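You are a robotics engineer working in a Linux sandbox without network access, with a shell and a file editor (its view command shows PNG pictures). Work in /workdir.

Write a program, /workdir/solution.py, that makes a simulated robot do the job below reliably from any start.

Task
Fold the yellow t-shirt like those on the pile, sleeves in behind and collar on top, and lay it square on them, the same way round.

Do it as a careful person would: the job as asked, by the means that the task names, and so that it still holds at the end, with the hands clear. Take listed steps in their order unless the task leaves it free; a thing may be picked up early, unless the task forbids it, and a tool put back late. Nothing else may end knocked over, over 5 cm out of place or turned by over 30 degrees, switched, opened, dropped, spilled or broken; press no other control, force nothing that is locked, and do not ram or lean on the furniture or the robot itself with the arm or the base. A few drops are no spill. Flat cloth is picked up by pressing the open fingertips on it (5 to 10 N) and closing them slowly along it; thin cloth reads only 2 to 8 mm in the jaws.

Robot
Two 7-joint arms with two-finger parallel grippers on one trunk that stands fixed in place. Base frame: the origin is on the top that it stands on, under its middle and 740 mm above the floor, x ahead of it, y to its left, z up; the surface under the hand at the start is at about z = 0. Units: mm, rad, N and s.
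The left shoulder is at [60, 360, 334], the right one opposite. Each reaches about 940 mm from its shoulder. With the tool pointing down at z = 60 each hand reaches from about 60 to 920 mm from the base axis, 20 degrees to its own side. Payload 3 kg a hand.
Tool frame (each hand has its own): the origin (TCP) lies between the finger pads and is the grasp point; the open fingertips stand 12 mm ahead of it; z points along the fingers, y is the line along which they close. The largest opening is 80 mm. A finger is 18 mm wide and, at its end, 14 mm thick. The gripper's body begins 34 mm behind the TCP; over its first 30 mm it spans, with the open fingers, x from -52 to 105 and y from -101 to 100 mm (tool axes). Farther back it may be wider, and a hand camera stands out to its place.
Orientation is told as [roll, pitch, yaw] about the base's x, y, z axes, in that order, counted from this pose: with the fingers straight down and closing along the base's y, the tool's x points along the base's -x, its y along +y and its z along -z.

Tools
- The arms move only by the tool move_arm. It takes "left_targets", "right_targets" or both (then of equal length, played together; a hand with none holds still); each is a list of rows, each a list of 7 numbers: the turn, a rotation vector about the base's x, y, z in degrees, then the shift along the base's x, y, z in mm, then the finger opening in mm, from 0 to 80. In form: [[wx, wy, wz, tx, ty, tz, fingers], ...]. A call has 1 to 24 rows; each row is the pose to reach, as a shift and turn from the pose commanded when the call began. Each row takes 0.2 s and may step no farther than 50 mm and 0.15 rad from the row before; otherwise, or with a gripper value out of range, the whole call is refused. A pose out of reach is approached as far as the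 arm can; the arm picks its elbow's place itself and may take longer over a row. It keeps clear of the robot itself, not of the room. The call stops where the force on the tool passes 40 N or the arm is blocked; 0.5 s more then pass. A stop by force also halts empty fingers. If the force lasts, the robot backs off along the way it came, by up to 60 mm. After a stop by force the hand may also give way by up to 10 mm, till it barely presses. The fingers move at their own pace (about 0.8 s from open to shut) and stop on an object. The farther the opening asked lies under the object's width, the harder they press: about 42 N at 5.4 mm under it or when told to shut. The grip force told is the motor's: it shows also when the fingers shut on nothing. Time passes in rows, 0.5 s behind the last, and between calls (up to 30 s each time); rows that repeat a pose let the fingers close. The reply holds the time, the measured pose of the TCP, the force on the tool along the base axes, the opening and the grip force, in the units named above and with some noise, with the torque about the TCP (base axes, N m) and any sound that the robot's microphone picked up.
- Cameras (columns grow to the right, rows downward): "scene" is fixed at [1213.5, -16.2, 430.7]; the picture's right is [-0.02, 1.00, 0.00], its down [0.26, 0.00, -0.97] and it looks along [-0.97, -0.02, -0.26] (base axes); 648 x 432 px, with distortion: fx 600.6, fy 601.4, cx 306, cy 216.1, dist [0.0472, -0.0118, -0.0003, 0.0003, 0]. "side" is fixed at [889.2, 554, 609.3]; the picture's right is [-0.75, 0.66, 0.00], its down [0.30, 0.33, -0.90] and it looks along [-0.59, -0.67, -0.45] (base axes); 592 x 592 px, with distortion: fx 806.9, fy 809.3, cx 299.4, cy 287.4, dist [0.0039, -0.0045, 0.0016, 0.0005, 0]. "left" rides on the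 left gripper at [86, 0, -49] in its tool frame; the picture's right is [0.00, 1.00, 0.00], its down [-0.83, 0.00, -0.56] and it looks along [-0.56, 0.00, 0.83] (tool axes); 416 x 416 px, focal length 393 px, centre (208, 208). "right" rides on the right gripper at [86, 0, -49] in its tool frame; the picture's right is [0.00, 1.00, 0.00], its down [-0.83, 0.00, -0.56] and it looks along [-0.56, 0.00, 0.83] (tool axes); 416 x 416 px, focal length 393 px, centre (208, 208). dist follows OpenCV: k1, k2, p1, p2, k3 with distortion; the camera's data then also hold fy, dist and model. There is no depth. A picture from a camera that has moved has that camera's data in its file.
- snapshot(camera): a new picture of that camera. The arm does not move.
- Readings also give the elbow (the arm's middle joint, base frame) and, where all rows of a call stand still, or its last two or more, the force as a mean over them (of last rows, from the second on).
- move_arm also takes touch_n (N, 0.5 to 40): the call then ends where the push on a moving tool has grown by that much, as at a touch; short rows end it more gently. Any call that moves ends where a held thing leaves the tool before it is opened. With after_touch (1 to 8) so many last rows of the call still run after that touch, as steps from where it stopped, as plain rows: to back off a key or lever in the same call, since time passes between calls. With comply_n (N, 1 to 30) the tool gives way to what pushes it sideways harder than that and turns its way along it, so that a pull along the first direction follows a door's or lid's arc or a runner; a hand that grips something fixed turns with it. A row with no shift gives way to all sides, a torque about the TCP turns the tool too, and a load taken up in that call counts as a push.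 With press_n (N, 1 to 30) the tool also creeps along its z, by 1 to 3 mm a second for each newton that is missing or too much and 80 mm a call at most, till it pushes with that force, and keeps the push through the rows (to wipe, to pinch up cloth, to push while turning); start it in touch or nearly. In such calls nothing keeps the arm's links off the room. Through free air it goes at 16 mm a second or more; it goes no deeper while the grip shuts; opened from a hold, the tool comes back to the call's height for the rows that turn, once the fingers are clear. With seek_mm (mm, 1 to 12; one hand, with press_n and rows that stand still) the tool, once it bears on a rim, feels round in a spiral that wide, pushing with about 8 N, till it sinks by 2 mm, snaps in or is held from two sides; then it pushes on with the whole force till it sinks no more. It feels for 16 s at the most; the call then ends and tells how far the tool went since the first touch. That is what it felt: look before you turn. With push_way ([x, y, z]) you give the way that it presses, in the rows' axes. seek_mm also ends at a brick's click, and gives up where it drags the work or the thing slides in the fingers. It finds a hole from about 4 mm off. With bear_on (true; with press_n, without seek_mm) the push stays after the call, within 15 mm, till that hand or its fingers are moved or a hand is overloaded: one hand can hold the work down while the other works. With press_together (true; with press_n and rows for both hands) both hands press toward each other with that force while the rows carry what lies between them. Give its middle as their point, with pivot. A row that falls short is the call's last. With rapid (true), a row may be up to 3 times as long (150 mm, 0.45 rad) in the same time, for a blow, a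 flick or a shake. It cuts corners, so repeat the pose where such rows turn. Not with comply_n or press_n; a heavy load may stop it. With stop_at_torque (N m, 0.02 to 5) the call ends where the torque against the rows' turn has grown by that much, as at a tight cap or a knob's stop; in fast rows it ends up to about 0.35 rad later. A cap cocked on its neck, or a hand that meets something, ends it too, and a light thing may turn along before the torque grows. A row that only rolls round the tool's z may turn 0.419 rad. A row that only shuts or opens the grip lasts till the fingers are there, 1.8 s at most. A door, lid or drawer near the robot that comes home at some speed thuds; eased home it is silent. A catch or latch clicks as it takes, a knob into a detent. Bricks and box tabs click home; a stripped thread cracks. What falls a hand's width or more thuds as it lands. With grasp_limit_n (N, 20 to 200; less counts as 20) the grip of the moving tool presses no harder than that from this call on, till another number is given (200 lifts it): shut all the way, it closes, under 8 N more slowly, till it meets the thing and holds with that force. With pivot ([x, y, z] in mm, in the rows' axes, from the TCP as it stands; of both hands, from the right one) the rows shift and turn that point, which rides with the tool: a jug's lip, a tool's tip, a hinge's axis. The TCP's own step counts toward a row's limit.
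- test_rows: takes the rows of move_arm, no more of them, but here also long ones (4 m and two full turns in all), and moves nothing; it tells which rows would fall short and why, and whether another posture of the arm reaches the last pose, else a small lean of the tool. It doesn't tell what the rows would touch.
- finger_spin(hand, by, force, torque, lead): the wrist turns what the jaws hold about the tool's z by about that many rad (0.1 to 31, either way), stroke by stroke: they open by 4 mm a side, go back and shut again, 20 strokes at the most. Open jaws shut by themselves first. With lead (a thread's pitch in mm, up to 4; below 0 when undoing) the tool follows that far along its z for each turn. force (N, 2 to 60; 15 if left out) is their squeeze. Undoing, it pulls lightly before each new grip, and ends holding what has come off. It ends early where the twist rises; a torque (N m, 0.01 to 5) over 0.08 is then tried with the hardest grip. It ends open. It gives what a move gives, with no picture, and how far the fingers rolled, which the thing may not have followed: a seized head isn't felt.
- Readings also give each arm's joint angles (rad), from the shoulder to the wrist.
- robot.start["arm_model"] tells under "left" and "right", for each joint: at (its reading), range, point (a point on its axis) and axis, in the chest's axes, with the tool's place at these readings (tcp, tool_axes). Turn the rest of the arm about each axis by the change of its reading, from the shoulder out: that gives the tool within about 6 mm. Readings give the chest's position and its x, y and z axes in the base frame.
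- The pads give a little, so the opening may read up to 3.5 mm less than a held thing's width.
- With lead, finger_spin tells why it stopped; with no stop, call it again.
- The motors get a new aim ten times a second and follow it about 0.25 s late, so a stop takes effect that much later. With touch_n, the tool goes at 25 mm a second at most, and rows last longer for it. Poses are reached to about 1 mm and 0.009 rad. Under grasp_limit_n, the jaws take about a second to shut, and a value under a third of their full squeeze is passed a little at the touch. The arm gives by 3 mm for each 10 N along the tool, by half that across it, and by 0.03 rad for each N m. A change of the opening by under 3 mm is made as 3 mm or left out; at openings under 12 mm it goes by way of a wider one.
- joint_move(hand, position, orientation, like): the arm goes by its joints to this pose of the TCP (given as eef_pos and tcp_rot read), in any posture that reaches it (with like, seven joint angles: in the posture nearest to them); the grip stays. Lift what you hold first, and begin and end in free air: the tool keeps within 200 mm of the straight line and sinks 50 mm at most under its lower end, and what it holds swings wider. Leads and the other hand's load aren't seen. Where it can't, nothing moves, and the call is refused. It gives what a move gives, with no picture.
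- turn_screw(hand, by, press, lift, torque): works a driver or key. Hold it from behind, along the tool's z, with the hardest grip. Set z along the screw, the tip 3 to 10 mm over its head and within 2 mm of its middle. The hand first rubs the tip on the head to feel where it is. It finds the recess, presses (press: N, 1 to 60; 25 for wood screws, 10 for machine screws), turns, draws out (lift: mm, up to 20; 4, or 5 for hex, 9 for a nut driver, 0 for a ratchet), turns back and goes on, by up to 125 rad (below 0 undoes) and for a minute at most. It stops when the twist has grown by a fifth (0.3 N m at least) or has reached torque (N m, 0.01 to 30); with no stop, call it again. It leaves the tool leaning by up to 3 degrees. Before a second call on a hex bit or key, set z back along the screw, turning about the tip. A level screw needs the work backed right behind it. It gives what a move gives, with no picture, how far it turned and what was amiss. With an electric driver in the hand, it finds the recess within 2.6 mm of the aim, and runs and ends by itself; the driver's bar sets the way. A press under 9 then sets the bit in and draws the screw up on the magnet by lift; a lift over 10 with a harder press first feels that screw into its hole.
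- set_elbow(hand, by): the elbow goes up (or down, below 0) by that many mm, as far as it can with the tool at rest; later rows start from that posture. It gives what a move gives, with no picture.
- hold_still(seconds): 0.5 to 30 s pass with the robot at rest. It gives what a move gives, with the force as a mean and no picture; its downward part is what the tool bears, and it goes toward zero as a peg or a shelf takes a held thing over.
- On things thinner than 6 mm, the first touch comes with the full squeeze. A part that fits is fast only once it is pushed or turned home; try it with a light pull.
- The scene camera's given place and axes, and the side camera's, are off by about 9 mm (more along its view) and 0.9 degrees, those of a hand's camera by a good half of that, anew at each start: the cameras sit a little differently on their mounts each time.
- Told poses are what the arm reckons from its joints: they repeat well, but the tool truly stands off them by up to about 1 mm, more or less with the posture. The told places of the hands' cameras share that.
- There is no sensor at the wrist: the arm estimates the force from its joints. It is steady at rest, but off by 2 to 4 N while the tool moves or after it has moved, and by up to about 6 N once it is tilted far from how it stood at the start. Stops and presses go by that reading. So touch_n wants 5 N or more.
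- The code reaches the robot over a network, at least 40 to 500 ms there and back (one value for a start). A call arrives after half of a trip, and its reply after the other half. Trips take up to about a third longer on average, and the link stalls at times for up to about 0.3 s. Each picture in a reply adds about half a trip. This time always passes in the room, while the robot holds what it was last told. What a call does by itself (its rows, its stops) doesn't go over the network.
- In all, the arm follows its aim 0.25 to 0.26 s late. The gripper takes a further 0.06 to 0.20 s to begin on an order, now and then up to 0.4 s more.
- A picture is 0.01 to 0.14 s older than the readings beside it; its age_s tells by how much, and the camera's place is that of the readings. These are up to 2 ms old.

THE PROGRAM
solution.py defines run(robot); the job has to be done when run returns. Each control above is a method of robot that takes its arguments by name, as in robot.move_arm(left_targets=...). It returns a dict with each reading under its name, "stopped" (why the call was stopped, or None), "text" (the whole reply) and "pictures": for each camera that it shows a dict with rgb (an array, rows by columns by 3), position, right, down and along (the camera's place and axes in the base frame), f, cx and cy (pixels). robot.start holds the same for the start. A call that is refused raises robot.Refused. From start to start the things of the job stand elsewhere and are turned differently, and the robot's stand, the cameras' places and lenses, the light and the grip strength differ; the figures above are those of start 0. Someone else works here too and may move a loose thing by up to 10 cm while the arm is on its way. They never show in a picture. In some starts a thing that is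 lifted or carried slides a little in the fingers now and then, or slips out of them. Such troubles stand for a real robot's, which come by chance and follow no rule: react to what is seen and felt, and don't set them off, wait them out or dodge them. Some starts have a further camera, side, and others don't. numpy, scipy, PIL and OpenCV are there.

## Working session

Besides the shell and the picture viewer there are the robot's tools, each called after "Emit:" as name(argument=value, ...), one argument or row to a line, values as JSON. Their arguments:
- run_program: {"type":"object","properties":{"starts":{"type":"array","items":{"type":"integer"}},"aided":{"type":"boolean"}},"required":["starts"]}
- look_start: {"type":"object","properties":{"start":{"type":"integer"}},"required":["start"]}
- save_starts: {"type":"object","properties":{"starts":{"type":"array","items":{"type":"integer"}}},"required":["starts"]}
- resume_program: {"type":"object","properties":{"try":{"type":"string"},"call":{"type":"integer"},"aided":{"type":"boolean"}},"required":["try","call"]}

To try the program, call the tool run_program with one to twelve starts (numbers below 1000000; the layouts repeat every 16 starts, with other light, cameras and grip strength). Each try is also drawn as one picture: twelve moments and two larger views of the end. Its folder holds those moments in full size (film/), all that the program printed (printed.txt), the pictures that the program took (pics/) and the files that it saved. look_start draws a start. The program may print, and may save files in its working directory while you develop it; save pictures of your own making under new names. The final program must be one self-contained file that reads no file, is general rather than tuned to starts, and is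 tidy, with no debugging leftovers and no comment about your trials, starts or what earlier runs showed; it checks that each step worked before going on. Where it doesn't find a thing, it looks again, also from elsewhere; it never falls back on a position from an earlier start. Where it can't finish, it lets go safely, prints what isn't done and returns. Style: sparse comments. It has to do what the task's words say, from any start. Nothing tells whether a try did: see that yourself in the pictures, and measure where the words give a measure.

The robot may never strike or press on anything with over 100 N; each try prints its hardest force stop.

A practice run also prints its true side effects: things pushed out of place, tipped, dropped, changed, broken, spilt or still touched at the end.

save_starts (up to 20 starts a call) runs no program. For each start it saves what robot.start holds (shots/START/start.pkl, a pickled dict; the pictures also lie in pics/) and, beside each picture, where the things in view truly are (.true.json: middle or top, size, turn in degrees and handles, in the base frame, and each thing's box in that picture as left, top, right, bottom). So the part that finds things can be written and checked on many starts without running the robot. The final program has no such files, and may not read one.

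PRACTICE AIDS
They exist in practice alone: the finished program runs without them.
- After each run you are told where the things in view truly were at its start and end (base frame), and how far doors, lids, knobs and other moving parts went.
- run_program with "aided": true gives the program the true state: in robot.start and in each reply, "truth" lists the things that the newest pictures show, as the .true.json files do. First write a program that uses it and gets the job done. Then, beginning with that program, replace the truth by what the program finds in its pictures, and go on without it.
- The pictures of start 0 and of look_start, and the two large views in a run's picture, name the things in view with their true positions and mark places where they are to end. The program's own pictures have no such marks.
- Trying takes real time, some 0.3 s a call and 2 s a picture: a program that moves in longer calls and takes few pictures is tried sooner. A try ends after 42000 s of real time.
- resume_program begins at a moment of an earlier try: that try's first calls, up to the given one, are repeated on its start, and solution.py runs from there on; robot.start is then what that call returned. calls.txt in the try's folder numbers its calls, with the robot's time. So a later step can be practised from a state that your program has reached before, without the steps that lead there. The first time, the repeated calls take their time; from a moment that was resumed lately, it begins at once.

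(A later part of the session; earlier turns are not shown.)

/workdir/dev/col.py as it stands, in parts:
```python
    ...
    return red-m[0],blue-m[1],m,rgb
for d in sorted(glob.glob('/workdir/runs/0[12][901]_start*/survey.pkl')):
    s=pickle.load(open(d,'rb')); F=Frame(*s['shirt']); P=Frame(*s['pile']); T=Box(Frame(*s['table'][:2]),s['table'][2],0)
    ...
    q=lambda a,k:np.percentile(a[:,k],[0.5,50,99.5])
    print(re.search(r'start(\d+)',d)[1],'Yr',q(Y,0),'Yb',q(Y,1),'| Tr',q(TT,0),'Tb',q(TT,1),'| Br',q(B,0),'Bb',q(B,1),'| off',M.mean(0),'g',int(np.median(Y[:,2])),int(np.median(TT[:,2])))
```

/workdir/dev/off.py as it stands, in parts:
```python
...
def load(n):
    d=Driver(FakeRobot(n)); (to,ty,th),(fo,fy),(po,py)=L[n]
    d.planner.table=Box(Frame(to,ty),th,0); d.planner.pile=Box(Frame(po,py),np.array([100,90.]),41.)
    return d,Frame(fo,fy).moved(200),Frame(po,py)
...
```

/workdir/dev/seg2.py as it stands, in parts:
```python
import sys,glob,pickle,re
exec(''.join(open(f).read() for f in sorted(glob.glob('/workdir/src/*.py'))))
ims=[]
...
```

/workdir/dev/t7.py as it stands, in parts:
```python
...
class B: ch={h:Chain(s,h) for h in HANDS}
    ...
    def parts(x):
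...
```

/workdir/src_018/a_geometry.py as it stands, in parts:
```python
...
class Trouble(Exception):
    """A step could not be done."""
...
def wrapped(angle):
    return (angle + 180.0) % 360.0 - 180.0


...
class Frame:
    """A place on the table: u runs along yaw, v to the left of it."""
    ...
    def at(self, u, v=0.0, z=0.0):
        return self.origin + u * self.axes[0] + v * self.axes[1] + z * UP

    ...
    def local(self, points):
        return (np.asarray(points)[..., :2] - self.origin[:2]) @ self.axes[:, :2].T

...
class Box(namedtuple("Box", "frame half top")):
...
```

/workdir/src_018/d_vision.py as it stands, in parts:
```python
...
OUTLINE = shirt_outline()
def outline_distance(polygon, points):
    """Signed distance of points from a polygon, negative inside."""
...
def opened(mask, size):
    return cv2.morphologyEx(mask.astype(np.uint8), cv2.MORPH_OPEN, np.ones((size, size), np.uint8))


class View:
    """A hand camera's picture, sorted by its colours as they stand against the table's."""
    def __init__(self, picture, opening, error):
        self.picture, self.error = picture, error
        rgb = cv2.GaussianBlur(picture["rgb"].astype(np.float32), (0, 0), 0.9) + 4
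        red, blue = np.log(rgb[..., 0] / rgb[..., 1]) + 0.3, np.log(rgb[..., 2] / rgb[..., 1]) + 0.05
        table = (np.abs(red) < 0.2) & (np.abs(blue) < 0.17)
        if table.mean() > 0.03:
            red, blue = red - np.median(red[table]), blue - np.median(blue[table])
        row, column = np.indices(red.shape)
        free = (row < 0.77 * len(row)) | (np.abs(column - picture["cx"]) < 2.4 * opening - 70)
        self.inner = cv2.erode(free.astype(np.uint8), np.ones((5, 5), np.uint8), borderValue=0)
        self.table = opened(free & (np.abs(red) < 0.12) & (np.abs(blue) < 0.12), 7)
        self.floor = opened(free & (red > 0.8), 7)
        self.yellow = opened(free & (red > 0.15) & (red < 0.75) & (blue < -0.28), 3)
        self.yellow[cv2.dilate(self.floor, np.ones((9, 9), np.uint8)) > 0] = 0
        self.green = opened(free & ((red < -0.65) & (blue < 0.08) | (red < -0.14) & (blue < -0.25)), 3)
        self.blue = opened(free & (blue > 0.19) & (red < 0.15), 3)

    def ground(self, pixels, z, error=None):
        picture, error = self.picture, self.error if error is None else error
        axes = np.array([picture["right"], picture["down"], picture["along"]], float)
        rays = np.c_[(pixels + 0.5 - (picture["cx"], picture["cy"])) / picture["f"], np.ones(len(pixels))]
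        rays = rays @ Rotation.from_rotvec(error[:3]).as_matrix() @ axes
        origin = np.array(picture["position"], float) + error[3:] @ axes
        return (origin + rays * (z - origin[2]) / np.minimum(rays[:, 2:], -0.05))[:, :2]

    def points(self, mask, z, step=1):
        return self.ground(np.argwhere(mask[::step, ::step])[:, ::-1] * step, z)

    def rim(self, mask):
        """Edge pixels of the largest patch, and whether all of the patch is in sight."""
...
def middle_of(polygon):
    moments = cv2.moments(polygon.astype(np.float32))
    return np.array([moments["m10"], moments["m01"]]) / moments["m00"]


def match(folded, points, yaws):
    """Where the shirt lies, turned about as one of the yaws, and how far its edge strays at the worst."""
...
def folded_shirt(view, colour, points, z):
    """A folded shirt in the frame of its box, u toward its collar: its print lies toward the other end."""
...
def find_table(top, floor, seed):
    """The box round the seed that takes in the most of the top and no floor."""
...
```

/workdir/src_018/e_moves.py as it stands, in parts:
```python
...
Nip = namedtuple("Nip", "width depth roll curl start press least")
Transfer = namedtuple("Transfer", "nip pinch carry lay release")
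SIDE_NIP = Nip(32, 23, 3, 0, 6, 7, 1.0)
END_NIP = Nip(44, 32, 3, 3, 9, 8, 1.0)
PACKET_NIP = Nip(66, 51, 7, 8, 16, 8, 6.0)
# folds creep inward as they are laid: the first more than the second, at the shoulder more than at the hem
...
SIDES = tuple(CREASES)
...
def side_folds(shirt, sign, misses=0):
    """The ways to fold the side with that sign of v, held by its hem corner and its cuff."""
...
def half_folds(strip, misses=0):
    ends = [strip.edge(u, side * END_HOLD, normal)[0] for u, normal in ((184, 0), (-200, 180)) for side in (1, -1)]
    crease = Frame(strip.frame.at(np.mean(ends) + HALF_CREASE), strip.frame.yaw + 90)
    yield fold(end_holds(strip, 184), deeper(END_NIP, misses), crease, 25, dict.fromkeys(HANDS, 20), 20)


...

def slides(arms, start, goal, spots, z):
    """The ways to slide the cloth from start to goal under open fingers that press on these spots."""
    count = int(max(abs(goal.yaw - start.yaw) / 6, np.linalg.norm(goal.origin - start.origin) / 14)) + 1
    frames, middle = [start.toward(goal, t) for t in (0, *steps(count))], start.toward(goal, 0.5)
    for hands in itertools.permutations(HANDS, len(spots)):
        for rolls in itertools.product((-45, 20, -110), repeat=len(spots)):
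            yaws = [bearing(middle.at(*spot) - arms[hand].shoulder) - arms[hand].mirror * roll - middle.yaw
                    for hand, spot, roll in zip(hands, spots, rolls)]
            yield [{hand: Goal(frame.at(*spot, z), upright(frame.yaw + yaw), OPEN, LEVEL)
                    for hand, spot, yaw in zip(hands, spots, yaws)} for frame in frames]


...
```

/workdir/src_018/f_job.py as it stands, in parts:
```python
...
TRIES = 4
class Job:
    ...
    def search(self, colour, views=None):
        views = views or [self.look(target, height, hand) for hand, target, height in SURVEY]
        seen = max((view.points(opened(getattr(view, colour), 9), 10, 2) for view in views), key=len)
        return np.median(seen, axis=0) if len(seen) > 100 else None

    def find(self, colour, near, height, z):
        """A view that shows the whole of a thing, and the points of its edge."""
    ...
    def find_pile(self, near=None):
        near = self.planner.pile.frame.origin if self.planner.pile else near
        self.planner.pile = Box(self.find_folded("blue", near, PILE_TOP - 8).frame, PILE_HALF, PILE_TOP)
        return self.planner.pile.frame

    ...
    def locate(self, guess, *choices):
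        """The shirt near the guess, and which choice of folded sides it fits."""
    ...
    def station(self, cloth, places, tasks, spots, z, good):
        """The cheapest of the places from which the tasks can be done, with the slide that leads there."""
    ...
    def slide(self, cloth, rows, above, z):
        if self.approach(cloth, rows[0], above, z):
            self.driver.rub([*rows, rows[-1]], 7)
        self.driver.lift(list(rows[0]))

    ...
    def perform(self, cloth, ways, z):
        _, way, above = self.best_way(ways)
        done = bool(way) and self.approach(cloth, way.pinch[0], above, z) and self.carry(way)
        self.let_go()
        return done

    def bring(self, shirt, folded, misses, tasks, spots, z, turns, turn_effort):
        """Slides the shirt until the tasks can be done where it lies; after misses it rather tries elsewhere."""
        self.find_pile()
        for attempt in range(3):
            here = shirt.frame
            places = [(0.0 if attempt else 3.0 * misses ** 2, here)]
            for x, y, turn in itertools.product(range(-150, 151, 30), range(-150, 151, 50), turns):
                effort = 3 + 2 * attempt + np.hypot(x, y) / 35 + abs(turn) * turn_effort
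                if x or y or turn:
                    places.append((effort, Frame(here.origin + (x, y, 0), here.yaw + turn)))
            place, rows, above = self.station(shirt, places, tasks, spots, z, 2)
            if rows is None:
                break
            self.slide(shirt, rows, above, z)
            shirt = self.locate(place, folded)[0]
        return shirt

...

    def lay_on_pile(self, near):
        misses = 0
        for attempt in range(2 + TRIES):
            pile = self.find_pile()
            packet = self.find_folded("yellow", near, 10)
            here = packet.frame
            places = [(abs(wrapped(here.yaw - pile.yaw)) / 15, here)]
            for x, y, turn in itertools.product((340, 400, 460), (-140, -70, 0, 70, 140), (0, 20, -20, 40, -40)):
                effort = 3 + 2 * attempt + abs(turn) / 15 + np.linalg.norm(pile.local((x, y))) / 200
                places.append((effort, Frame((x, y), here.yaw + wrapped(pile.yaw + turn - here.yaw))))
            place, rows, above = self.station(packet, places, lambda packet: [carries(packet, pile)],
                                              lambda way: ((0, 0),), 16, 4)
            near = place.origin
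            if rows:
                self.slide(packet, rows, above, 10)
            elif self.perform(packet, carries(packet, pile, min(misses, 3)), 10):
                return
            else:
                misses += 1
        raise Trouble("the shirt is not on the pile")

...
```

View /workdir/view/a.png

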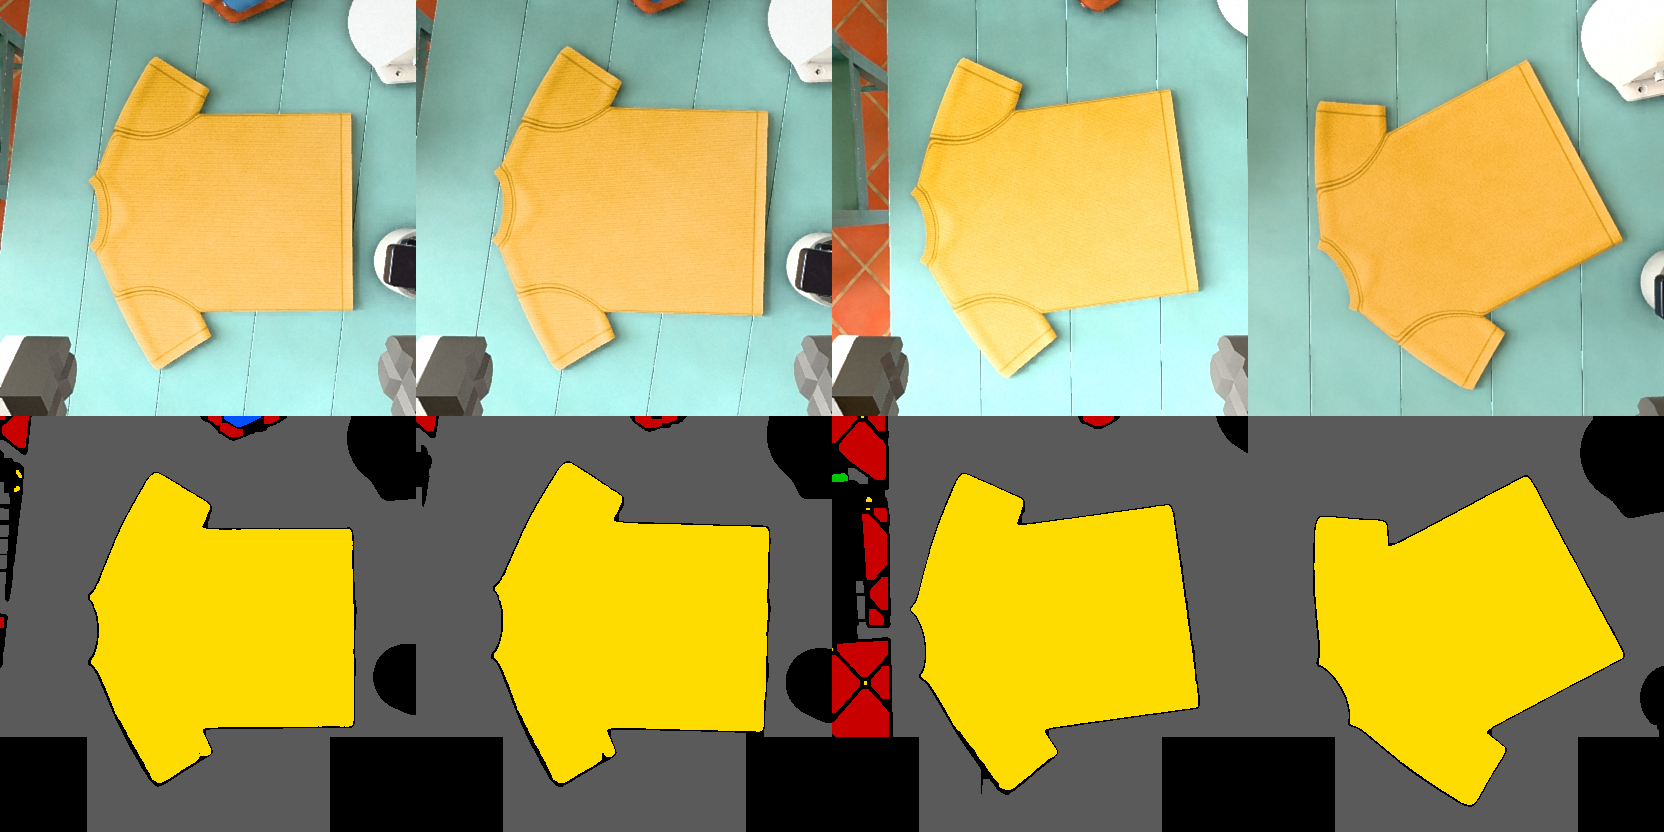

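```bash
cd /workdir; cat > dev/thr.py <<'EOF'
import sys,glob,pickle,re
src=''.join(open(f).read() for f in sorted(glob.glob('/workdir/src/*.py')))
exec(src.replace("(red > 0.15) & (red < 0.75) & (blue < -0.28)","(red > TH[0]) & (red < 0.75) & (blue < TH[1])"))
np.set_printoptions(suppress=True,linewidth=220,precision=1)
THS=[(0.15,-0.28),(0.18,-0.2),(0.18,-0.15),(0.2,-0.1)]
res={t:[] for t in THS}; out={t:[] for t in THS}
for d in sorted(glob.glob('/workdir/runs/0[12][901]_start*/survey.pkl')):
    s=pickle.load(open(d,'rb')); F=Frame(*s['shirt'])
    line=[]
    for TH in THS:
        w=[];o=[];mean=[]
        for e in s['pics']:
            v=View(e['picture'],80,s['errors'][e['hand']]); px,whole=v.rim(v.yellow)
            if whole:
                dd=outline_distance(OUTLINE,F.local(v.ground(px,2))); w.append(np.abs(dd).max()); mean.append(dd.mean())
            g=v.points(opened(v.yellow,7),2,3)
            o.append((outline_distance(OUTLINE,F.local(g))>20).sum() if len(g) else 0)
        line.append(f"{max(w):5.1f} {np.mean(mean):4.1f} {max(o):4d} |")
    print(re.search(r'start(\d+)',d)[1],*line)
S=pickle.load(open('/workdir/runs/018_start27/seen.pkl','rb'))
for TH in THS:
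    print(TH,[round(match((),(lambda v:v.ground(v.rim(v.yellow)[0],4))(View(S[i]['picture'],80,S[i]['error'])),(7,))[1],1) for i in (2,4)])
EOF
OMP_NUM_THREADS=1 python3 dev/thr.py
```

```text
32   4.0  0.1    0 |   3.8  0.6   22 |   3.9  0.8   46 |   3.8  0.8   70 |
33   6.1  0.1    0 |   6.8  0.8    6 |   7.3  1.2   21 |   7.8  1.5   60 |
34   3.8  0.2   13 |   3.9  0.7   58 |   4.2  1.0  308 |   4.9  0.9  780 |
35   3.7  0.2  102 |   4.2  0.6  124 |   4.8  0.9  147 |   5.0  1.0  175 |
36   4.0  0.1    0 |   4.8  0.7   22 |   5.0  1.0   31 |   5.1  1.2   52 |
37   3.9  0.1    0 |   4.4  0.8    0 |   4.7  1.2   15 |   4.7  1.4   38 |
39   3.9  0.2    0 |   4.7  0.7    0 |   5.2  1.0   23 |   6.1  1.0   50 |
40   4.7  0.1   34 |   5.4  0.7   69 |   5.4  1.0   95 |   5.0  1.1  157 |
41   4.3  0.1   13 |   4.5  0.6   24 |   4.5  0.9   44 |   4.4  0.9   71 |
42   5.6  0.2   12 |   6.0  0.7   21 |   6.0  1.1   41 |   6.0  1.1   69 |
43   3.7  0.2    6 |   4.3  0.6   15 |   4.5  1.0   29 |   4.4  1.0   71 |
44   5.6  0.1   12 |   5.3  0.7   15 |   5.8  1.1   51 |   6.5  1.3  103 |
45   3.8  0.1    0 |   4.5  0.7    6 |   5.1  1.0    6 |   5.2  1.1   13 |
46   4.9  0.2    0 |   5.1  0.8    0 |   5.1  1.2    6 |   5.1  1.3    6 |
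47   4.1  0.1    0 |   4.1  0.7   14 |   4.1  1.0   27 |   4.1  1.0   30 |
48   4.0  0.2   28 |   4.5  0.7   64 |   4.9  1.0   97 |   4.8  1.1  115 |
49   5.2  0.1    4 |   5.2  0.7   12 |   5.2  1.1   22 |   5.2  1.2   22 |
50   7.7  0.3    9 |   7.5  0.6   28 |   7.5  0.8   46 |   7.1  0.7   69 |
51   3.8  0.1    0 |   3.8  0.6    4 |   4.1  0.9   11 |   4.0  1.0   23 |
52   4.0  0.1    0 |   4.8  0.7    0 |   5.2  1.1    4 |   5.4  1.3    4 |
53   4.9  0.1 2408 |   5.4  0.8 2754 |   5.7  1.2 2763 |   5.6  1.4 2778 |
55   3.8  0.2    0 |   4.3  0.7    9 |   4.7  1.1    9 |   4.9  1.1   15 |
56   4.3  0.2  103 |   4.4  0.6  147 |   4.4  0.8  183 |   4.7  0.8  209 |
57   5.3  0.1    8 |   5.4  0.7   10 |   5.4  1.0   11 |   5.3  1.2   15 |
58   4.9  0.1    0 |   5.5  0.7   83 |   6.0  1.0   96 |   5.8  1.1   97 |
59   4.0  0.1    0 |   4.6  0.6    6 |   5.1  1.0   14 |   5.4  1.1   99 |
60   7.7  0.1    0 |   7.2  0.6    9 |   7.2  0.9    9 |   7.2  0.9   72 |
61   5.0  0.1    0 |   4.9  0.7    0 |   5.8  1.1    4 |   5.6  1.3   18 |
62   4.4  0.2    0 |   4.6  0.6    4 |   4.6  0.9    6 |   4.5  0.9   14 |
63   5.0  0.1   11 |   4.7  0.6   24 |   4.7  0.9   34 |   4.5  0.9   51 |
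64   5.0  0.2    9 |   5.2  0.6   24 |   5.2  0.8   39 |   4.9  0.9   66 |
65   3.5  0.2    0 |   4.1  0.7   14 |   4.3  1.0   39 |   4.8  0.9   82 |
66   4.8  0.2   16 |   4.6  0.7   33 |   4.6  1.0   46 |   4.9  1.2   90 |
67   5.5  0.1   63 |   5.7  0.6   89 |   5.7  0.8  119 |   5.7  0.8  153 |
68   3.9  0.1    0 |   4.3  0.8   21 |   4.9  1.1   24 |   5.5  1.2   32 |
75   3.7  0.2   11 |   4.0  0.8   27 |   4.7  1.1   46 |   4.7  1.3   78 |
(0.15, -0.28) [np.float64(10.3), np.float64(5.6)]
(0.18, -0.2) [np.float64(3.3), np.float64(3.5)]
(0.18, -0.15) [np.float64(3.7), np.float64(3.7)]
(0.2, -0.1) [np.float64(3.6), np.float64(3.9)]
```

```bash
cd /workdir; cat runs/020_start53/log.txt | cut -c1-200; cat runs/020_start53/printed.txt; cat > dev/svp.py <<'EOF'
import sys,glob,pickle,re
exec(''.join(open(f).read() for f in sorted(glob.glob('/workdir/src/*.py'))))
s=pickle.load(open(sys.argv[1]+'/survey.pkl','rb')); F=Frame(*s['shirt']); ims=[]
for e in s['pics']:
    v=View(e['picture'],80,s['errors'][e['hand']]); im=e['picture']['rgb'][...,::-1].copy()
    px=np.argwhere(opened(v.yellow,7))[:,::-1]
    if len(px):
        bad=px[outline_distance(OUTLINE,F.local(v.ground(px,2)))>20]; im[bad[:,1],bad[:,0]]=(255,0,255)
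    ims.append(cv2.resize(im,(300,300)))
    print([(t['name'] if 'name' in t else t, ) for t in []], [ {k:t[k] for k in t if k in ('name','middle','turn')} for t in (e['truth'] or []) if 'yellow' in str(t)])
while len(ims)%5: ims.append(ims[0]*0)
cv2.imwrite('/workdir/view/a.png',np.vstack([np.hstack(ims[i:i+5]) for i in range(0,len(ims),5)]))
EOF
python3 dev/svp.py runs/020_start53
```

```text
FOUND 0 yellow get_bearings call 13
MATCH () [419. -40.] 8.3 stray 4.9
FOUND 1 blue get_bearings/find_pile call 29
FOUND 2 yellow  call 31
MATCH () [416. -43.] 8.4 stray 3.8
[] [{'name': 'yellow t-shirt'}]
[] [{'name': 'yellow t-shirt'}]
[] [{'name': 'yellow t-shirt'}]
[] [{'name': 'yellow t-shirt'}]
[] [{'name': 'yellow t-shirt'}]
[] [{'name': 'yellow t-shirt'}]
[] [{'name': 'yellow t-shirt'}]
[] [{'name': 'yellow t-shirt'}]
[] [{'name': 'yellow t-shirt'}]
[] [{'name': 'yellow t-shirt'}]
[] [{'name': 'yellow t-shirt'}]
[] [{'name': 'yellow t-shirt'}]
[] [{'name': 'yellow t-shirt'}]
```

View /workdir/view/a.png

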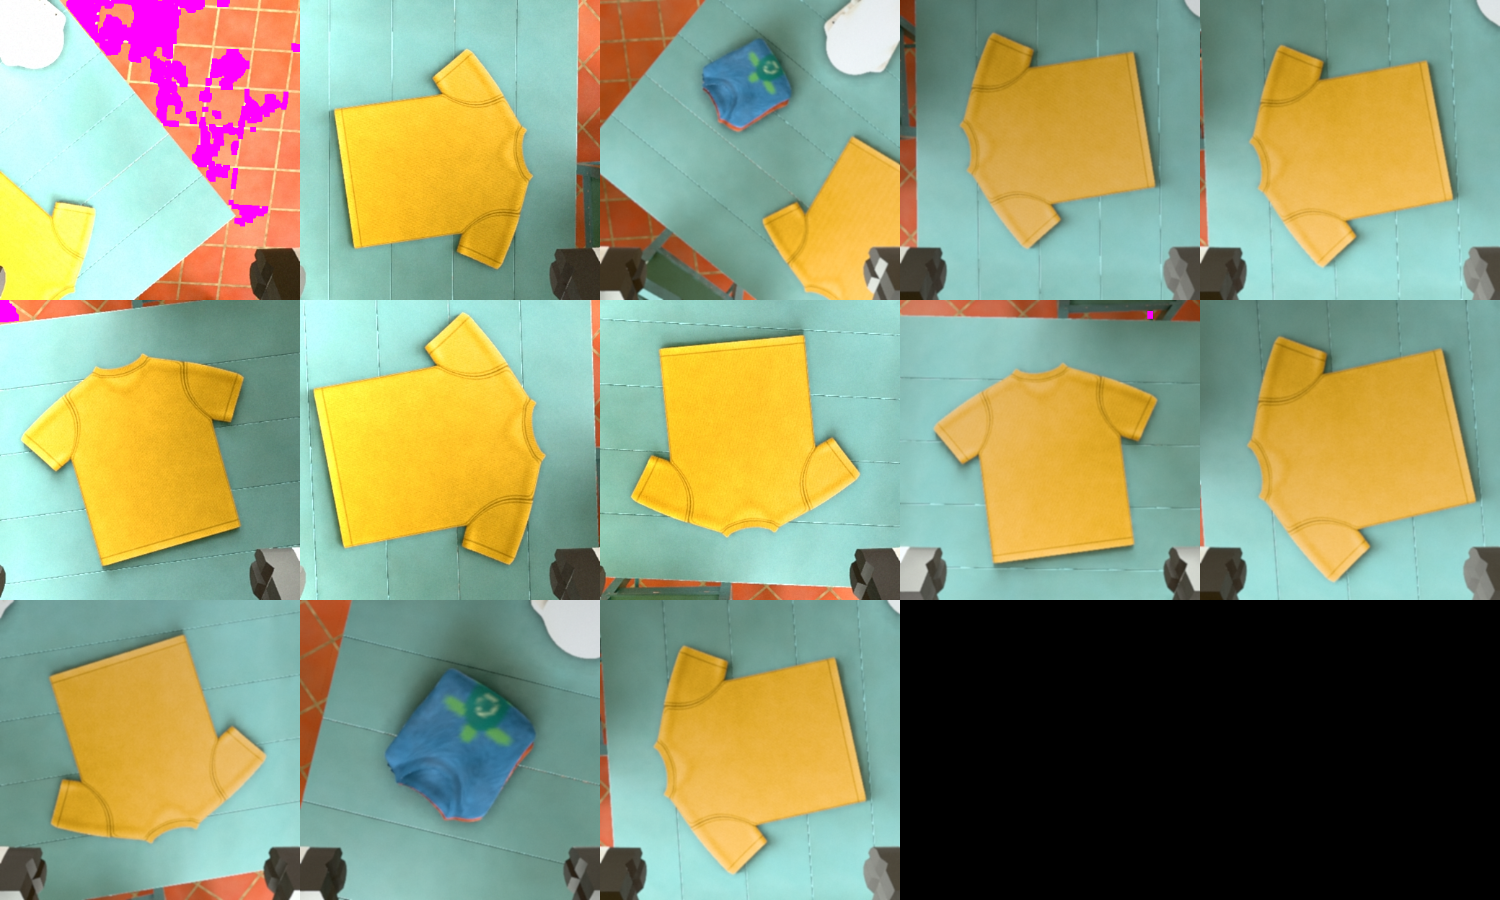

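```bash
cd /workdir; python3 - <<'EOF'
import re
p='src/d_vision.py'; s=open(p).read()
s=s.replace("table = (np.abs(red) < 0.2) & (np.abs(blue) < 0.17)\n","table = (np.abs(red) < 0.2) & (np.abs(blue) < 0.17) & (rgb.max(-1) < 254)\n")
s=s.replace("(red > 0.15) & (red < 0.75) & (blue < -0.28)","(red > 0.18) & (red < 0.75) & (blue < -0.21)")
open(p,'w').write(s)
p='src/f_job.py'; s=open(p).read()
s=s.replace("seen = max((view.points(opened(getattr(view, colour), 9), 10, 2) for view in views), key=len)","seen = np.vstack([view.points(opened(getattr(view, colour), 9), 10, 2) for view in views])")
open(p,'w').write(s)
EOF
cat > dev/thr2.py <<'EOF'
import sys,glob,pickle,re
exec(''.join(open(f).read() for f in sorted(glob.glob('/workdir/src/*.py'))))
np.set_printoptions(suppress=True,linewidth=220,precision=1)
first=True
for d in sorted(glob.glob('/workdir/runs/0[12][901]_start*/survey.pkl')):
    s=pickle.load(open(d,'rb')); F=Frame(*s['shirt']); P=Frame(*s['pile'])
    w=[];o=[];V=[]
    for e in s['pics']:
        v=View(e['picture'],80,s['errors'][e['hand']]); px,whole=v.rim(v.yellow); V.append(v)
        if whole: w.append(np.abs(outline_distance(OUTLINE,F.local(v.ground(px,2)))).max())
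        g=v.points(opened(v.yellow,9),2,3)
        o.append((outline_distance(OUTLINE,F.local(g))>20).sum() if len(g) else 0)
    ny=Job.search(None,'yellow',V[:4]); nb=Job.search(None,'blue',V[:4])
    pile=folded_shirt(V[-2],'blue',V[-2].ground(V[-2].rim(V[-2].blue)[0],33),33).frame
    tr=[t for t in s['pics'][-2]['truth'] if 'blue' in t['name']]
    if first: print(tr); first=False
    top, floor = (np.vstack([view.points(getattr(view, kind), 0, 8) for view in V[:-1]]) for kind in ("table", "floor"))
    floor = floor[(np.linalg.norm(pile.local(floor), axis=1) > 170) & (np.linalg.norm(floor, axis=1) > 100)]
    T=find_table(top,floor,F.at(15)); T0=Box(Frame(*s['table'][:2]),s['table'][2],0)
    print(re.search(r'start(\d+)',d)[1],f"{max(w):5.1f} {max(o):4d}",'near',F.local(ny),P.local(nb),'pile',P.local(pile.origin),round(wrapped(pile.yaw-P.yaw),1),'table',np.sort(T.half*2),np.sort(T0.half*2),round(T.frame.yaw,1))
EOF
OMP_NUM_THREADS=1 python3 dev/thr2.py
```

```text
[]
32   3.8    0 near [-2.5 -8.5] [17.3  5.5] pile [0. 0.] 0.0 table [ 790. 1190.] [ 790. 1190.] 45.0Traceback (most recent call last):
  File "/workdir/dev/thr2.py", line 14, in <module>
    pile=folded_shirt(V[-2],'blue',V[-2].ground(V[-2].rim(V[-2].blue)[0],33),33).frame
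         ~~~~~~~~~~~~^^^^^^^^^^^^^^^^^^^^^^^^^^^^^^^^^^^^^^^^^^^^^^^^^^^^^^^^^^^
  File "<string>", line 586, in folded_shirt
Trouble: the front of the blue shirt does not show
```

```bash
cd /workdir; cat runs/019_start33/log.txt; python3 dev/svp.py runs/019_start33 >/dev/null; python3 - <<'EOF'
import pickle
s=pickle.load(open('/workdir/runs/019_start33/survey.pkl','rb')); print(len(s['pics'])); print(s['pics'][-2]['truth']); 
EOF
```

```text
FOUND 0 yellow get_bearings call 13
MATCH () [ 380. -105.] -14.3 stray 4.4
FOUND 1 blue get_bearings/find_pile call 29
FOUND 2 yellow  call 33
MATCH () [ 387. -105.] -14.2 stray 3.6
14
[{'name': 'yellow t-shirt', 'centre': [396.0, -105.0, 2.0], 'corners': [[161.0, -202.0, 2.0], [439.0, -353.0, 3.0], [549.0, 94.0, 3.0], [233.0, 90.0, 2.0]], 'top_z': 8.0, 'own_corners': [[161.0, -202.0, 2.0], [233.0, 90.0, 2.0], [549.0, 94.0, 3.0], [439.0, -353.0, 3.0]], 'lies_open': 1.0, 'neck': [571.0, -148.0, 2.0]}]
```

View /workdir/view/a.png

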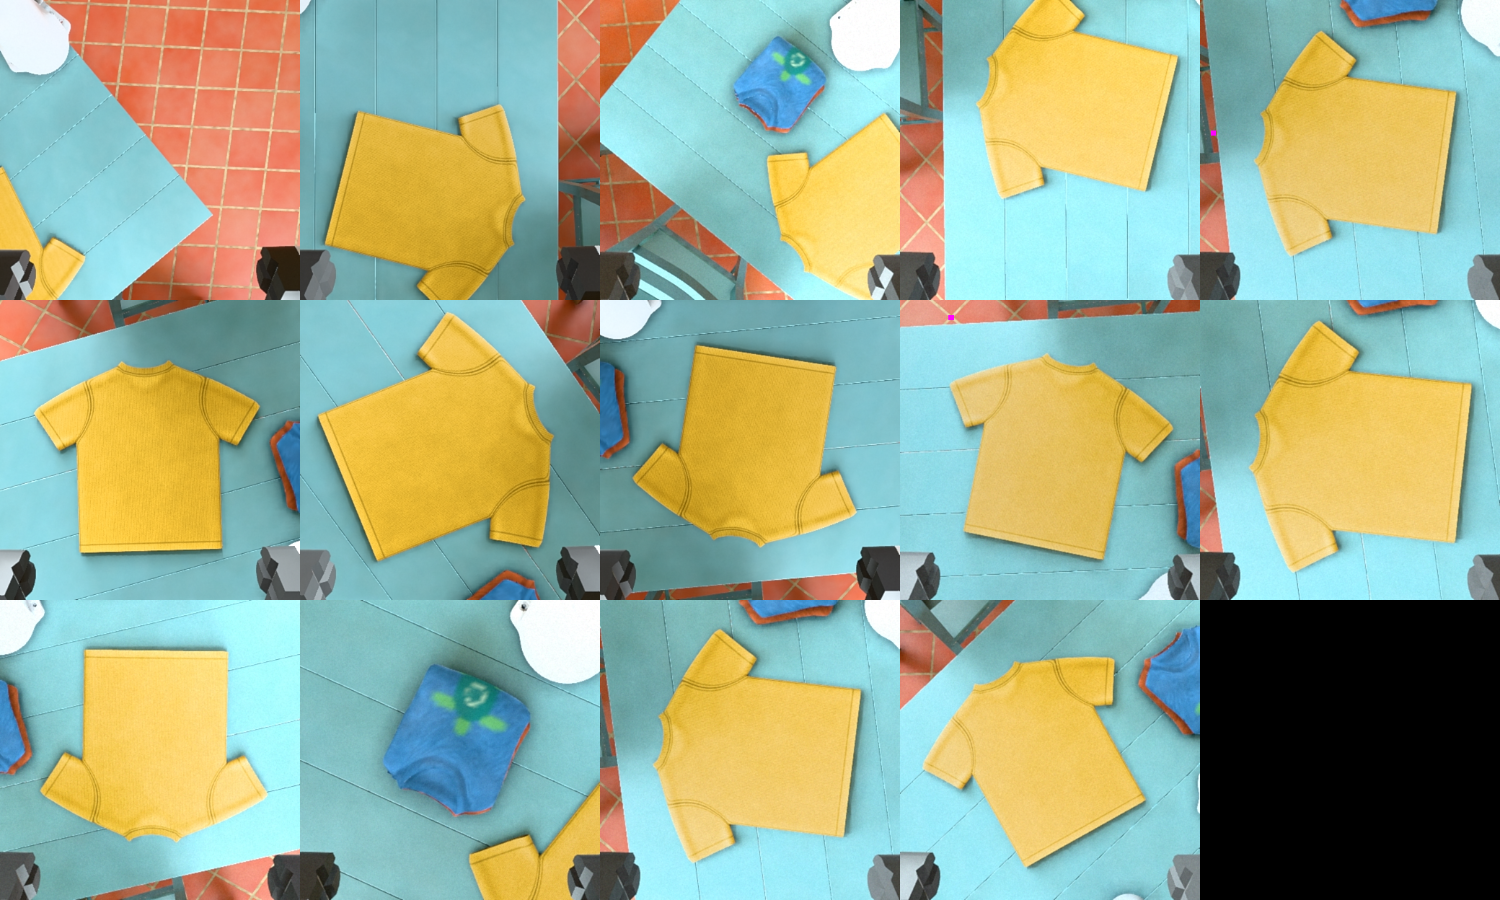

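```bash
cd /workdir; sed -i "s/pile=folded_shirt(V\[-2\],'blue',V\[-2\].ground(V\[-2\].rim(V\[-2\].blue)\[0\],33),33).frame/vp=max(V[4:],key=lambda v:v.blue.sum()); pile=folded_shirt(vp,'blue',vp.ground(vp.rim(vp.blue)[0],33),33).frame/; s/if first: print(tr); first=False//" dev/thr2.py; OMP_NUM_THREADS=1 python3 dev/thr2.py
```

```text
32   3.8    0 near [-2.5 -8.5] [17.3  5.5] pile [0. 0.] 0.0 table [ 790. 1190.] [ 790. 1190.] 45.0
33   6.6    0 near [10.  -3.6] [12.7  1.9] pile [0. 0.] 0.0 table [1190. 1260.] [1190. 1270.] 0.0
34   3.9   13 near [  9.2 -16.9] [26.8 10. ] pile [0. 0.] 0.0 table [ 790. 1650.] [ 790. 1650.] 45.0
35   4.2  122 near [-3.7 -1.7] [ 2.1 32.6] pile [0. 0.] 0.0 table [ 790. 1200.] [ 800. 1200.] 0.0
36   4.6   16 near [  4.3 -11.9] [12.3  3.9] pile [0. 0.] 0.0 table [1200. 1300.] [1200. 1310.] 0.0
37   4.4    0 near [  9.9 -11. ] [15.  -7.4] pile [0. 0.] 0.0 table [1200. 1280.] [1190. 1270.] 0.0
39   4.6    0 near [20.   2.8] [15.6  6.4] pile [0. 0.] 0.0 table [1190. 1350.] [1190. 1350.] 0.0
40   5.3   63 near [-18.9   0.7] [16.7 15.2] pile [0. 0.] 0.0 table [ 790. 1200.] [ 790. 1190.] 0.0
41   4.5   19 near [-5.1  4.8] [14.6 21.3] pile [0. 0.] 0.0 table [1200. 1410.] [1200. 1420.] 0.0
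42   6.0    0 near [-5.6 -9.9] [12.1 -7.7] pile [0. 0.] 0.0 table [1200. 1290.] [1190. 1280.] 0.0
43   4.1    0 near [ 31.6 -11.7] [12.9  3.6] pile [0. 0.] 0.0 table [1190. 1310.] [1190. 1310.] 0.0
44   5.3   15 near [ 25.1 -15.5] [11.5  1.2] pile [0. 0.] 0.0 table [1200. 1310.] [1190. 1310.] 0.0
45   4.5    0 near [11.7  4.3] [-12.6  33.4] pile [0. 0.] 0.0 table [1190. 1340.] [1190. 1340.] 0.0
46   5.1    0 near [4.6 3.9] [15.1  6.1] pile [0. 0.] 0.0 table [1200. 1330.] [1190. 1330.] 0.0
47   4.1    0 near [  6.1 -13. ] [11.4  0.2] pile [0. 0.] 0.0 table [1190. 1330.] [1190. 1330.] 0.0
48   4.4   11 near [-0.8 -9.1] [17.1  4.5] pile [0. 0.] 0.0 table [ 790. 1200.] [ 790. 1200.] 45.0
49   5.2    0 near [ 9.3 -3. ] [13.7 -1. ] pile [0. 0.] 0.0 table [1200. 1260.] [1200. 1250.] 0.0
50   7.5   25 near [  7.2 -15. ] [38.7 12.7] pile [0. 0.] 0.0 table [ 790. 1190.] [ 790. 1190.] 45.0
51   3.8    0 near [-8.3 -0.8] [ 2.3 32.9] pile [0. 0.] 0.0 table [ 790. 1190.] [ 790. 1200.] 0.0
52   4.5    0 near [  4.3 -12.3] [12.3  3.8] pile [0. 0.] 0.0 table [1200. 1300.] [1190. 1300.] 0.0
53   5.4 1341 near [7.5 3.9] [13.4 -7.2] pile [0. 0.] 0.0 table [1190. 1280.] [1200. 1280.] 1.5
55   4.3    0 near [19.2  2.4] [14.1  5.8] pile [0. 0.] 0.0 table [1180. 1350.] [1190. 1360.] 1.5
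56   4.4  137 near [-17.7  -0.1] [15.6 17.2] pile [0. 0.] 0.0 table [ 800. 1190.] [ 800. 1190.] 0.0
57   5.4   10 near [-4.4  6.8] [15.4 18.5] pile [0. 0.] 0.0 table [1200. 1410.] [1190. 1420.] 0.0
58   5.3   75 near [-6.  -8.7] [13.8 -7.5] pile [0. 0.] 0.0 table [1200. 1290.] [1190. 1280.] 0.0
59   4.5    0 near [ 33.6 -13.5] [12.   2.3] pile [0. 0.] 0.0 table [1200. 1310.] [1190. 1310.] 0.0
60   7.2    0 near [ 26.9 -17.4] [10.6  2.4] pile [0. 0.] 0.0 table [1200. 1310.] [1190. 1310.] 0.0
61   4.8    0 near [11.   4.4] [-10.8  31.3] pile [0. 0.] 0.0 table [1190. 1340.] [1190. 1330.] 0.0
62   4.6    0 near [4.3 5.5] [15.2  6. ] pile [0. 0.] 0.0 table [1200. 1320.] [1200. 1320.] 0.0
63   4.7    9 near [  7.  -10.8] [10.9 -0. ] pile [0. 0.] 0.0 table [1200. 1330.] [1200. 1330.] 0.0
64   5.2    9 near [-0.3 -7.8] [16.6  3.8] pile [0. 0.] 0.0 table [ 780. 1200.] [ 780. 1210.] 43.5
65   4.0    0 near [ 8.8 -5.1] [12.8  2. ] pile [0. 0.] 0.0 table [1200. 1260.] [1200. 1270.] 0.0
66   4.6   28 near [  9.  -13.7] [34.5 14.4] pile [0. 0.] 0.0 table [ 790. 1190.] [ 790. 1190.] 45.0
67   5.5   83 near [-5.9 -1.1] [ 7.6 30.9] pile [0. 0.] 0.0 table [ 800. 1180.] [ 790. 1200.] 0.0
68   4.3    0 near [  3.6 -11.5] [11.9  3.7] pile [0. 0.] 0.0 table [1200. 1300.] [1190. 1300.] 0.0
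75   3.9   25 near [ 32.2 -12.9] [12.8  3.7] pile [0. 0.] 0.0 table [1200. 1310.] [1200. 1310.] 0.0
```

```bash
cd /workdir; python3 - <<'EOF'
p='src/f_job.py'; s=open(p).read()
a=s.index("    def bring("); b=s.index("    def lay_on_pile(")
new='''    def bring(self, shirt, folded, misses, tasks):
        """Slides the shirt until the tasks can be done where it lies; after misses it rather tries elsewhere."""
        handling = sliding(folded)
        self.find_pile()
        for attempt in range(3):
            here = shirt.frame
            places = [(0.0 if attempt else 3.0 * misses ** 2, here)]
            for x, y, turn in itertools.product(range(-150, 151, 30), range(-150, 151, 50), handling.turns):
                effort = 3 + 2 * attempt + np.hypot(x, y) / 35 + abs(turn) * handling.effort
                if (x or y or turn) and np.hypot(x, y) >= abs(turn) * handling.pull:
                    places.append((effort, Frame(here.origin + (x, y, 0), here.yaw + turn)))
            place, rows, above = self.station(shirt, places, tasks, handling.spots, handling.z, 2)
            if rows is None:
                break
            self.slide(shirt, rows, above, handling.z)
            shirt = self.locate(place, folded)[0]
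        return shirt

    def fold_sides(self, guess):
        def tasks(shirt):
            return [side_folds(shirt, sign) for sign in SIDES if sign not in folded]

        shirt, folded = self.locate(guess, ())
        for sign in SIDES:
            for misses in range(TRIES):
                if misses or not folded:
                    shirt = self.bring(shirt, folded, misses, tasks)
                self.perform(shirt, side_folds(shirt, sign, misses), 4)
                shirt, folded = self.locate(shirt.frame, folded, (*folded, sign))
                if sign in folded:
                    break
            else:
                raise Trouble("the sides are not folded in")
        return shirt

    def fold_in_half(self, strip):
        for misses in range(TRIES):
            strip = self.bring(strip, SIDES, misses, lambda strip: [half_folds(strip)])
            self.perform(strip, half_folds(strip, misses), 6)
            points = self.find("yellow", strip.frame.at(-50), 500, 10)[1]
            if np.ptp(strip.frame.local(points)[:, 0]) < 250:
                return middle_of(points)
            strip = self.locate(strip.frame, SIDES)[0]
        raise Trouble("the shirt is not folded in half")

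'''
s=s[:a]+new+s[b:]
open(p,'w').write(s)
p='src/e_moves.py'; s=open(p).read()
s=s.replace('''Transfer = namedtuple("Transfer", "nip pinch carry lay release")
''','''Transfer = namedtuple("Transfer", "nip pinch carry lay release")
# spots: where to press for a given way; effort: the cost of a degree of turn; pull: the least shift for it
Sliding = namedtuple("Sliding", "spots z turns effort pull")
''')
s=s.replace('''def slides(arms,''','''def sliding(folded):
    """A strip is stiff enough to turn on the spot; a spread shirt rucks unless it is pulled by its leading parts."""
    if len(folded) == 2:
        return Sliding(lambda way: ((140, 0), (-150, 0)), 9, range(-75, 76, 15), 0.04, 0)
    spots = [(u, sign * (20 if sign in folded else v)) for u, v in ((120, 125), (-150, 100)) for sign in SIDES]
    return Sliding(lambda way: sorted(spots, key=lambda spot: -way @ spot)[:2], 6, (0, 12, -12, 25, -25), 0.12, 4)


def slides(arms,''')
open(p,'w').write(s)
EOF
cat dev/off.py; time OMP_NUM_THREADS=1 python3 dev/p4.py
```

```text
import pickle,sys,time,glob
exec("".join(open(f).read() for f in sorted(glob.glob('/workdir/src/*.py'))))
L=pickle.load(open('/workdir/data/layouts.pkl','rb'))
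class FakeRobot:
    def __init__(s,n): s.start=pickle.load(open(f'/workdir/shots/{n}/start.pkl','rb'))
def load(n):
    d=Driver(FakeRobot(n)); (to,ty,th),(fo,fy),(po,py)=L[n]
    d.planner.table=Box(Frame(to,ty),th,0); d.planner.pile=Box(Frame(po,py),np.array([100,90.]),41.)
    return d,Frame(fo,fy).moved(200),Frame(po,py)
def best(d,ways,limit=60):
    b=(np.inf,None)
    for i,w in enumerate(ways):
        c,q=d.planner.rehearse(key_rows(w),d.rest,limit)
        if c<limit: limit,b=c,(round(float(c),1),i)
    return b
def explain(d,rows,sw=(0,0),first=None):
    P=d.planner
    q,c=P.posture(rows[0],d.rest,dict(zip(HANDS,sw))) if first is None else (first,0)
    for i,row in enumerate(rows):
        if i or first is not None: q,c=P.solve(row,q)
        s=f"{i:2d} c{c:6.1f}"
        B={h:P.arms[h].pose(q[h][None]) for h in HANDS}
        for h in row:
            tip,rot,b=B[h]
            cr=P.crowding(h,b,B[other(h)][2])[0]
            s+=f" |{h[0]} {np.round(row[h].tip).astype(int)} e{np.linalg.norm(tip[0]-row[h].tip):3.0f} r{np.round(Rotation.from_matrix(row[h].rot.T@rot[0]).as_rotvec(degrees=True)).astype(int)} q{np.round(q[h],1)} sw{P.arms[h].swivel(b)[0]:.0f} cr{(cr**2).sum():.1f}@{cr.argmax()}"
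        print(s)
np.set_printoptions(linewidth=250,suppress=True)
1: (390,-105) -14 [(30, 0, 0, 'lr') 6s] [stay 3s] c0.8(j0 p0,0) c3.0(j2 p0,0) | [(0, 0, -45, 'rl') 11s] [stay 1s] c2.2(j0 p0,0) | [(-28, -121, -121, 'l') 2s] [stay 1s] c2.3(j0 p0,0) end [ 340. -140.] 0
0: (299,-42) 53 [(150, 0, 0, 'rl') 32s] [stay 4s] c2.4(j0 p5,92) c1.0(j0 p0,0) | [(-60, -50, 0, 'lr') 10s] [stay 1s] c1.6(j0 p0,0) | [(131, 32, 137, 'l') 2s] [stay 1s] c2.1(j0 p0,0) end [ 460. -140.] 10
2: (270,-56) 64 [(150, 0, -25, 'rl') 36s] [stay 3s] c5.1(j0 p1,1) c2.1(j0 p0,1) | [(0, 0, -60, 'rl') 13s] [stay 1s] c1.6(j0 p0,0) | [(13, -121, -91, 'l') 2s] [stay 1s] c2.2(j0 p0,0) end [ 340. -140.] 68
4: (404,-54) 15 [stay 2s] c1.3(j1 p0,0) c1.0(j0 p0,0) | [(0, 0, -30, 'rl') 5s] [stay 0s] c1.8(j0 p0,0) | [(32, -111, -133, 'l') 1s] [stay 0s] c1.5(j0 p0,0) end [ 340. -140.] 32
3: (284,3) -173 [stay 4s] c0.7(j0 p0,0) c1.0(j0 p0,0) | [(120, -100, -45, 'rl') 74s] [stay 1s] c6.6(j5 p0,0) | [(-23, 159, -165, 'l') 4s] [stay 0s] c1.3(j0 p0,0) end [460.   0.] 157
6: (423,17) 13 [stay 3s] c1.1(j1 p0,0) c0.7(j0 p0,0) | [stay 4s] c4.3(j0 p0,1) | [(75, -135, -180, 'l') 2s] [stay 1s] c1.0(j0 p0,0) end [ 400. -140.] 13
5: (418,-42) 9 [stay 1s] c0.2(j0 p0,0) c0.6(j0 p0,0) | [stay 2s] c3.4(j0 p0,0) | [(21, -83, 149, 'l') 44s] [stay 17s] c13.0(j0 p0,0) end [ 340. -140.] -22
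7: (345,19) 4 [(30, 0, 0, 'rl') 5s] [stay 3s] c1.7(j1 p0,0) c0.5(j0 p0,0) | [(30, 0, 0, 'lr') 6s] [stay 0s] c1.7(j0 p0,0) | [(34, -152, -162, 'l') 1s] [stay 0s] c1.1(j0 p0,0) end [ 340. -140.] 22
9: (324,-54) 163 [stay 2s] c7.2(j0 p0,0) c1.2(j0 p1,0) | [(90, -50, -45, 'lr') 18s] [stay 1s] c1.7(j0 p0,0) | [(-1, 192, -125, 'l') 2s] [stay 0s] c3.8(j0 p0,1) end [460.   0.] 173
8: (270,-51) 164 [(30, 50, 0, 'lr') 13s] [stay 2s] c2.6(j0 p0,0) c1.9(j0 p2,0) | [(90, -100, -45, 'rl') 41s] [stay 1s] c3.2(j1 p0,0) | [(22, 189, -125, 'l') 4s] [stay 0s] c3.5(j0 p0,1) end [460.   0.] 174
11: (291,-38) 8 [(90, 0, 0, 'rl') 20s] [stay 3s] c1.2(j1 p0,0) c0.5(j0 p0,0) | [(0, 0, 60, 'rl') 23s] [stay 1s] c3.5(j0 p0,0) | [(-4, -10, 140, 'l') 2s] [stay 0s] c1.2(j0 p0,0) end [ 340. -140.] 28
10: (364,-86) 30 [(60, 0, 0, 'rl') 12s] [stay 2s] c1.6(j0 p0,0) c1.5(j0 p1,0) | [(-30, 0, 30, 'rl') 12s] [stay 1s] c1.9(j0 p0,0) | [(-3, 32, 95, 'l') 47s] [stay 41s] c18.9(j0 p0,0) end [ 340. -140.] -25
12: (289,-43) 15 [(90, -50, 0, 'rl') 19s] [stay 2s] c2.5(j1 p0,0) c1.4(j0 p1,0) | [(0, 0, 60, 'rl') 20s] [stay 1s] c2.1(j0 p0,0) | [(-12, 49, 138, 'l') 2s] [stay 1s] c1.9(j0 p0,0) end [ 340. -140.] 33
14: (374,-2) -18 [(60, 50, 0, 'lr') 11s] [stay 3s] c1.1(j0 p0,0) c0.5(j0 p0,0) | [stay 5s] c6.0(j0 p0,1) | [(1, -219, -138, 'r') 2s] [stay 0s] c0.8(j0 p0,0) end [ 340. -140.] 24
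13: (361,44) 14 [(60, 0, 0, 'rl') 10s] [stay 3s] c1.9(j2 p0,0) c0.7(j0 p0,0) | [stay 4s] c1.9(j0 p0,0) | [(136, -90, 131, 'l') 35s] [stay 1s] c9.6(j0 p0,0) end [460. -70.] -35
15: (320,-104) 27 [(90, -50, 0, 'rl') 17s] [stay 2s] c2.1(j0 p3,0) c1.2(j0 p1,1) | [(0, 0, 45, 'rl') 15s] [stay 1s] c2.2(j0 p0,0) | [(-39, 249, 148, 'l') 29s] [stay 1s] c7.7(j0 p0,1) end [340.   0.] 40
real	6m47.404s
user	12m29.722s
sys	0m11.919s
```

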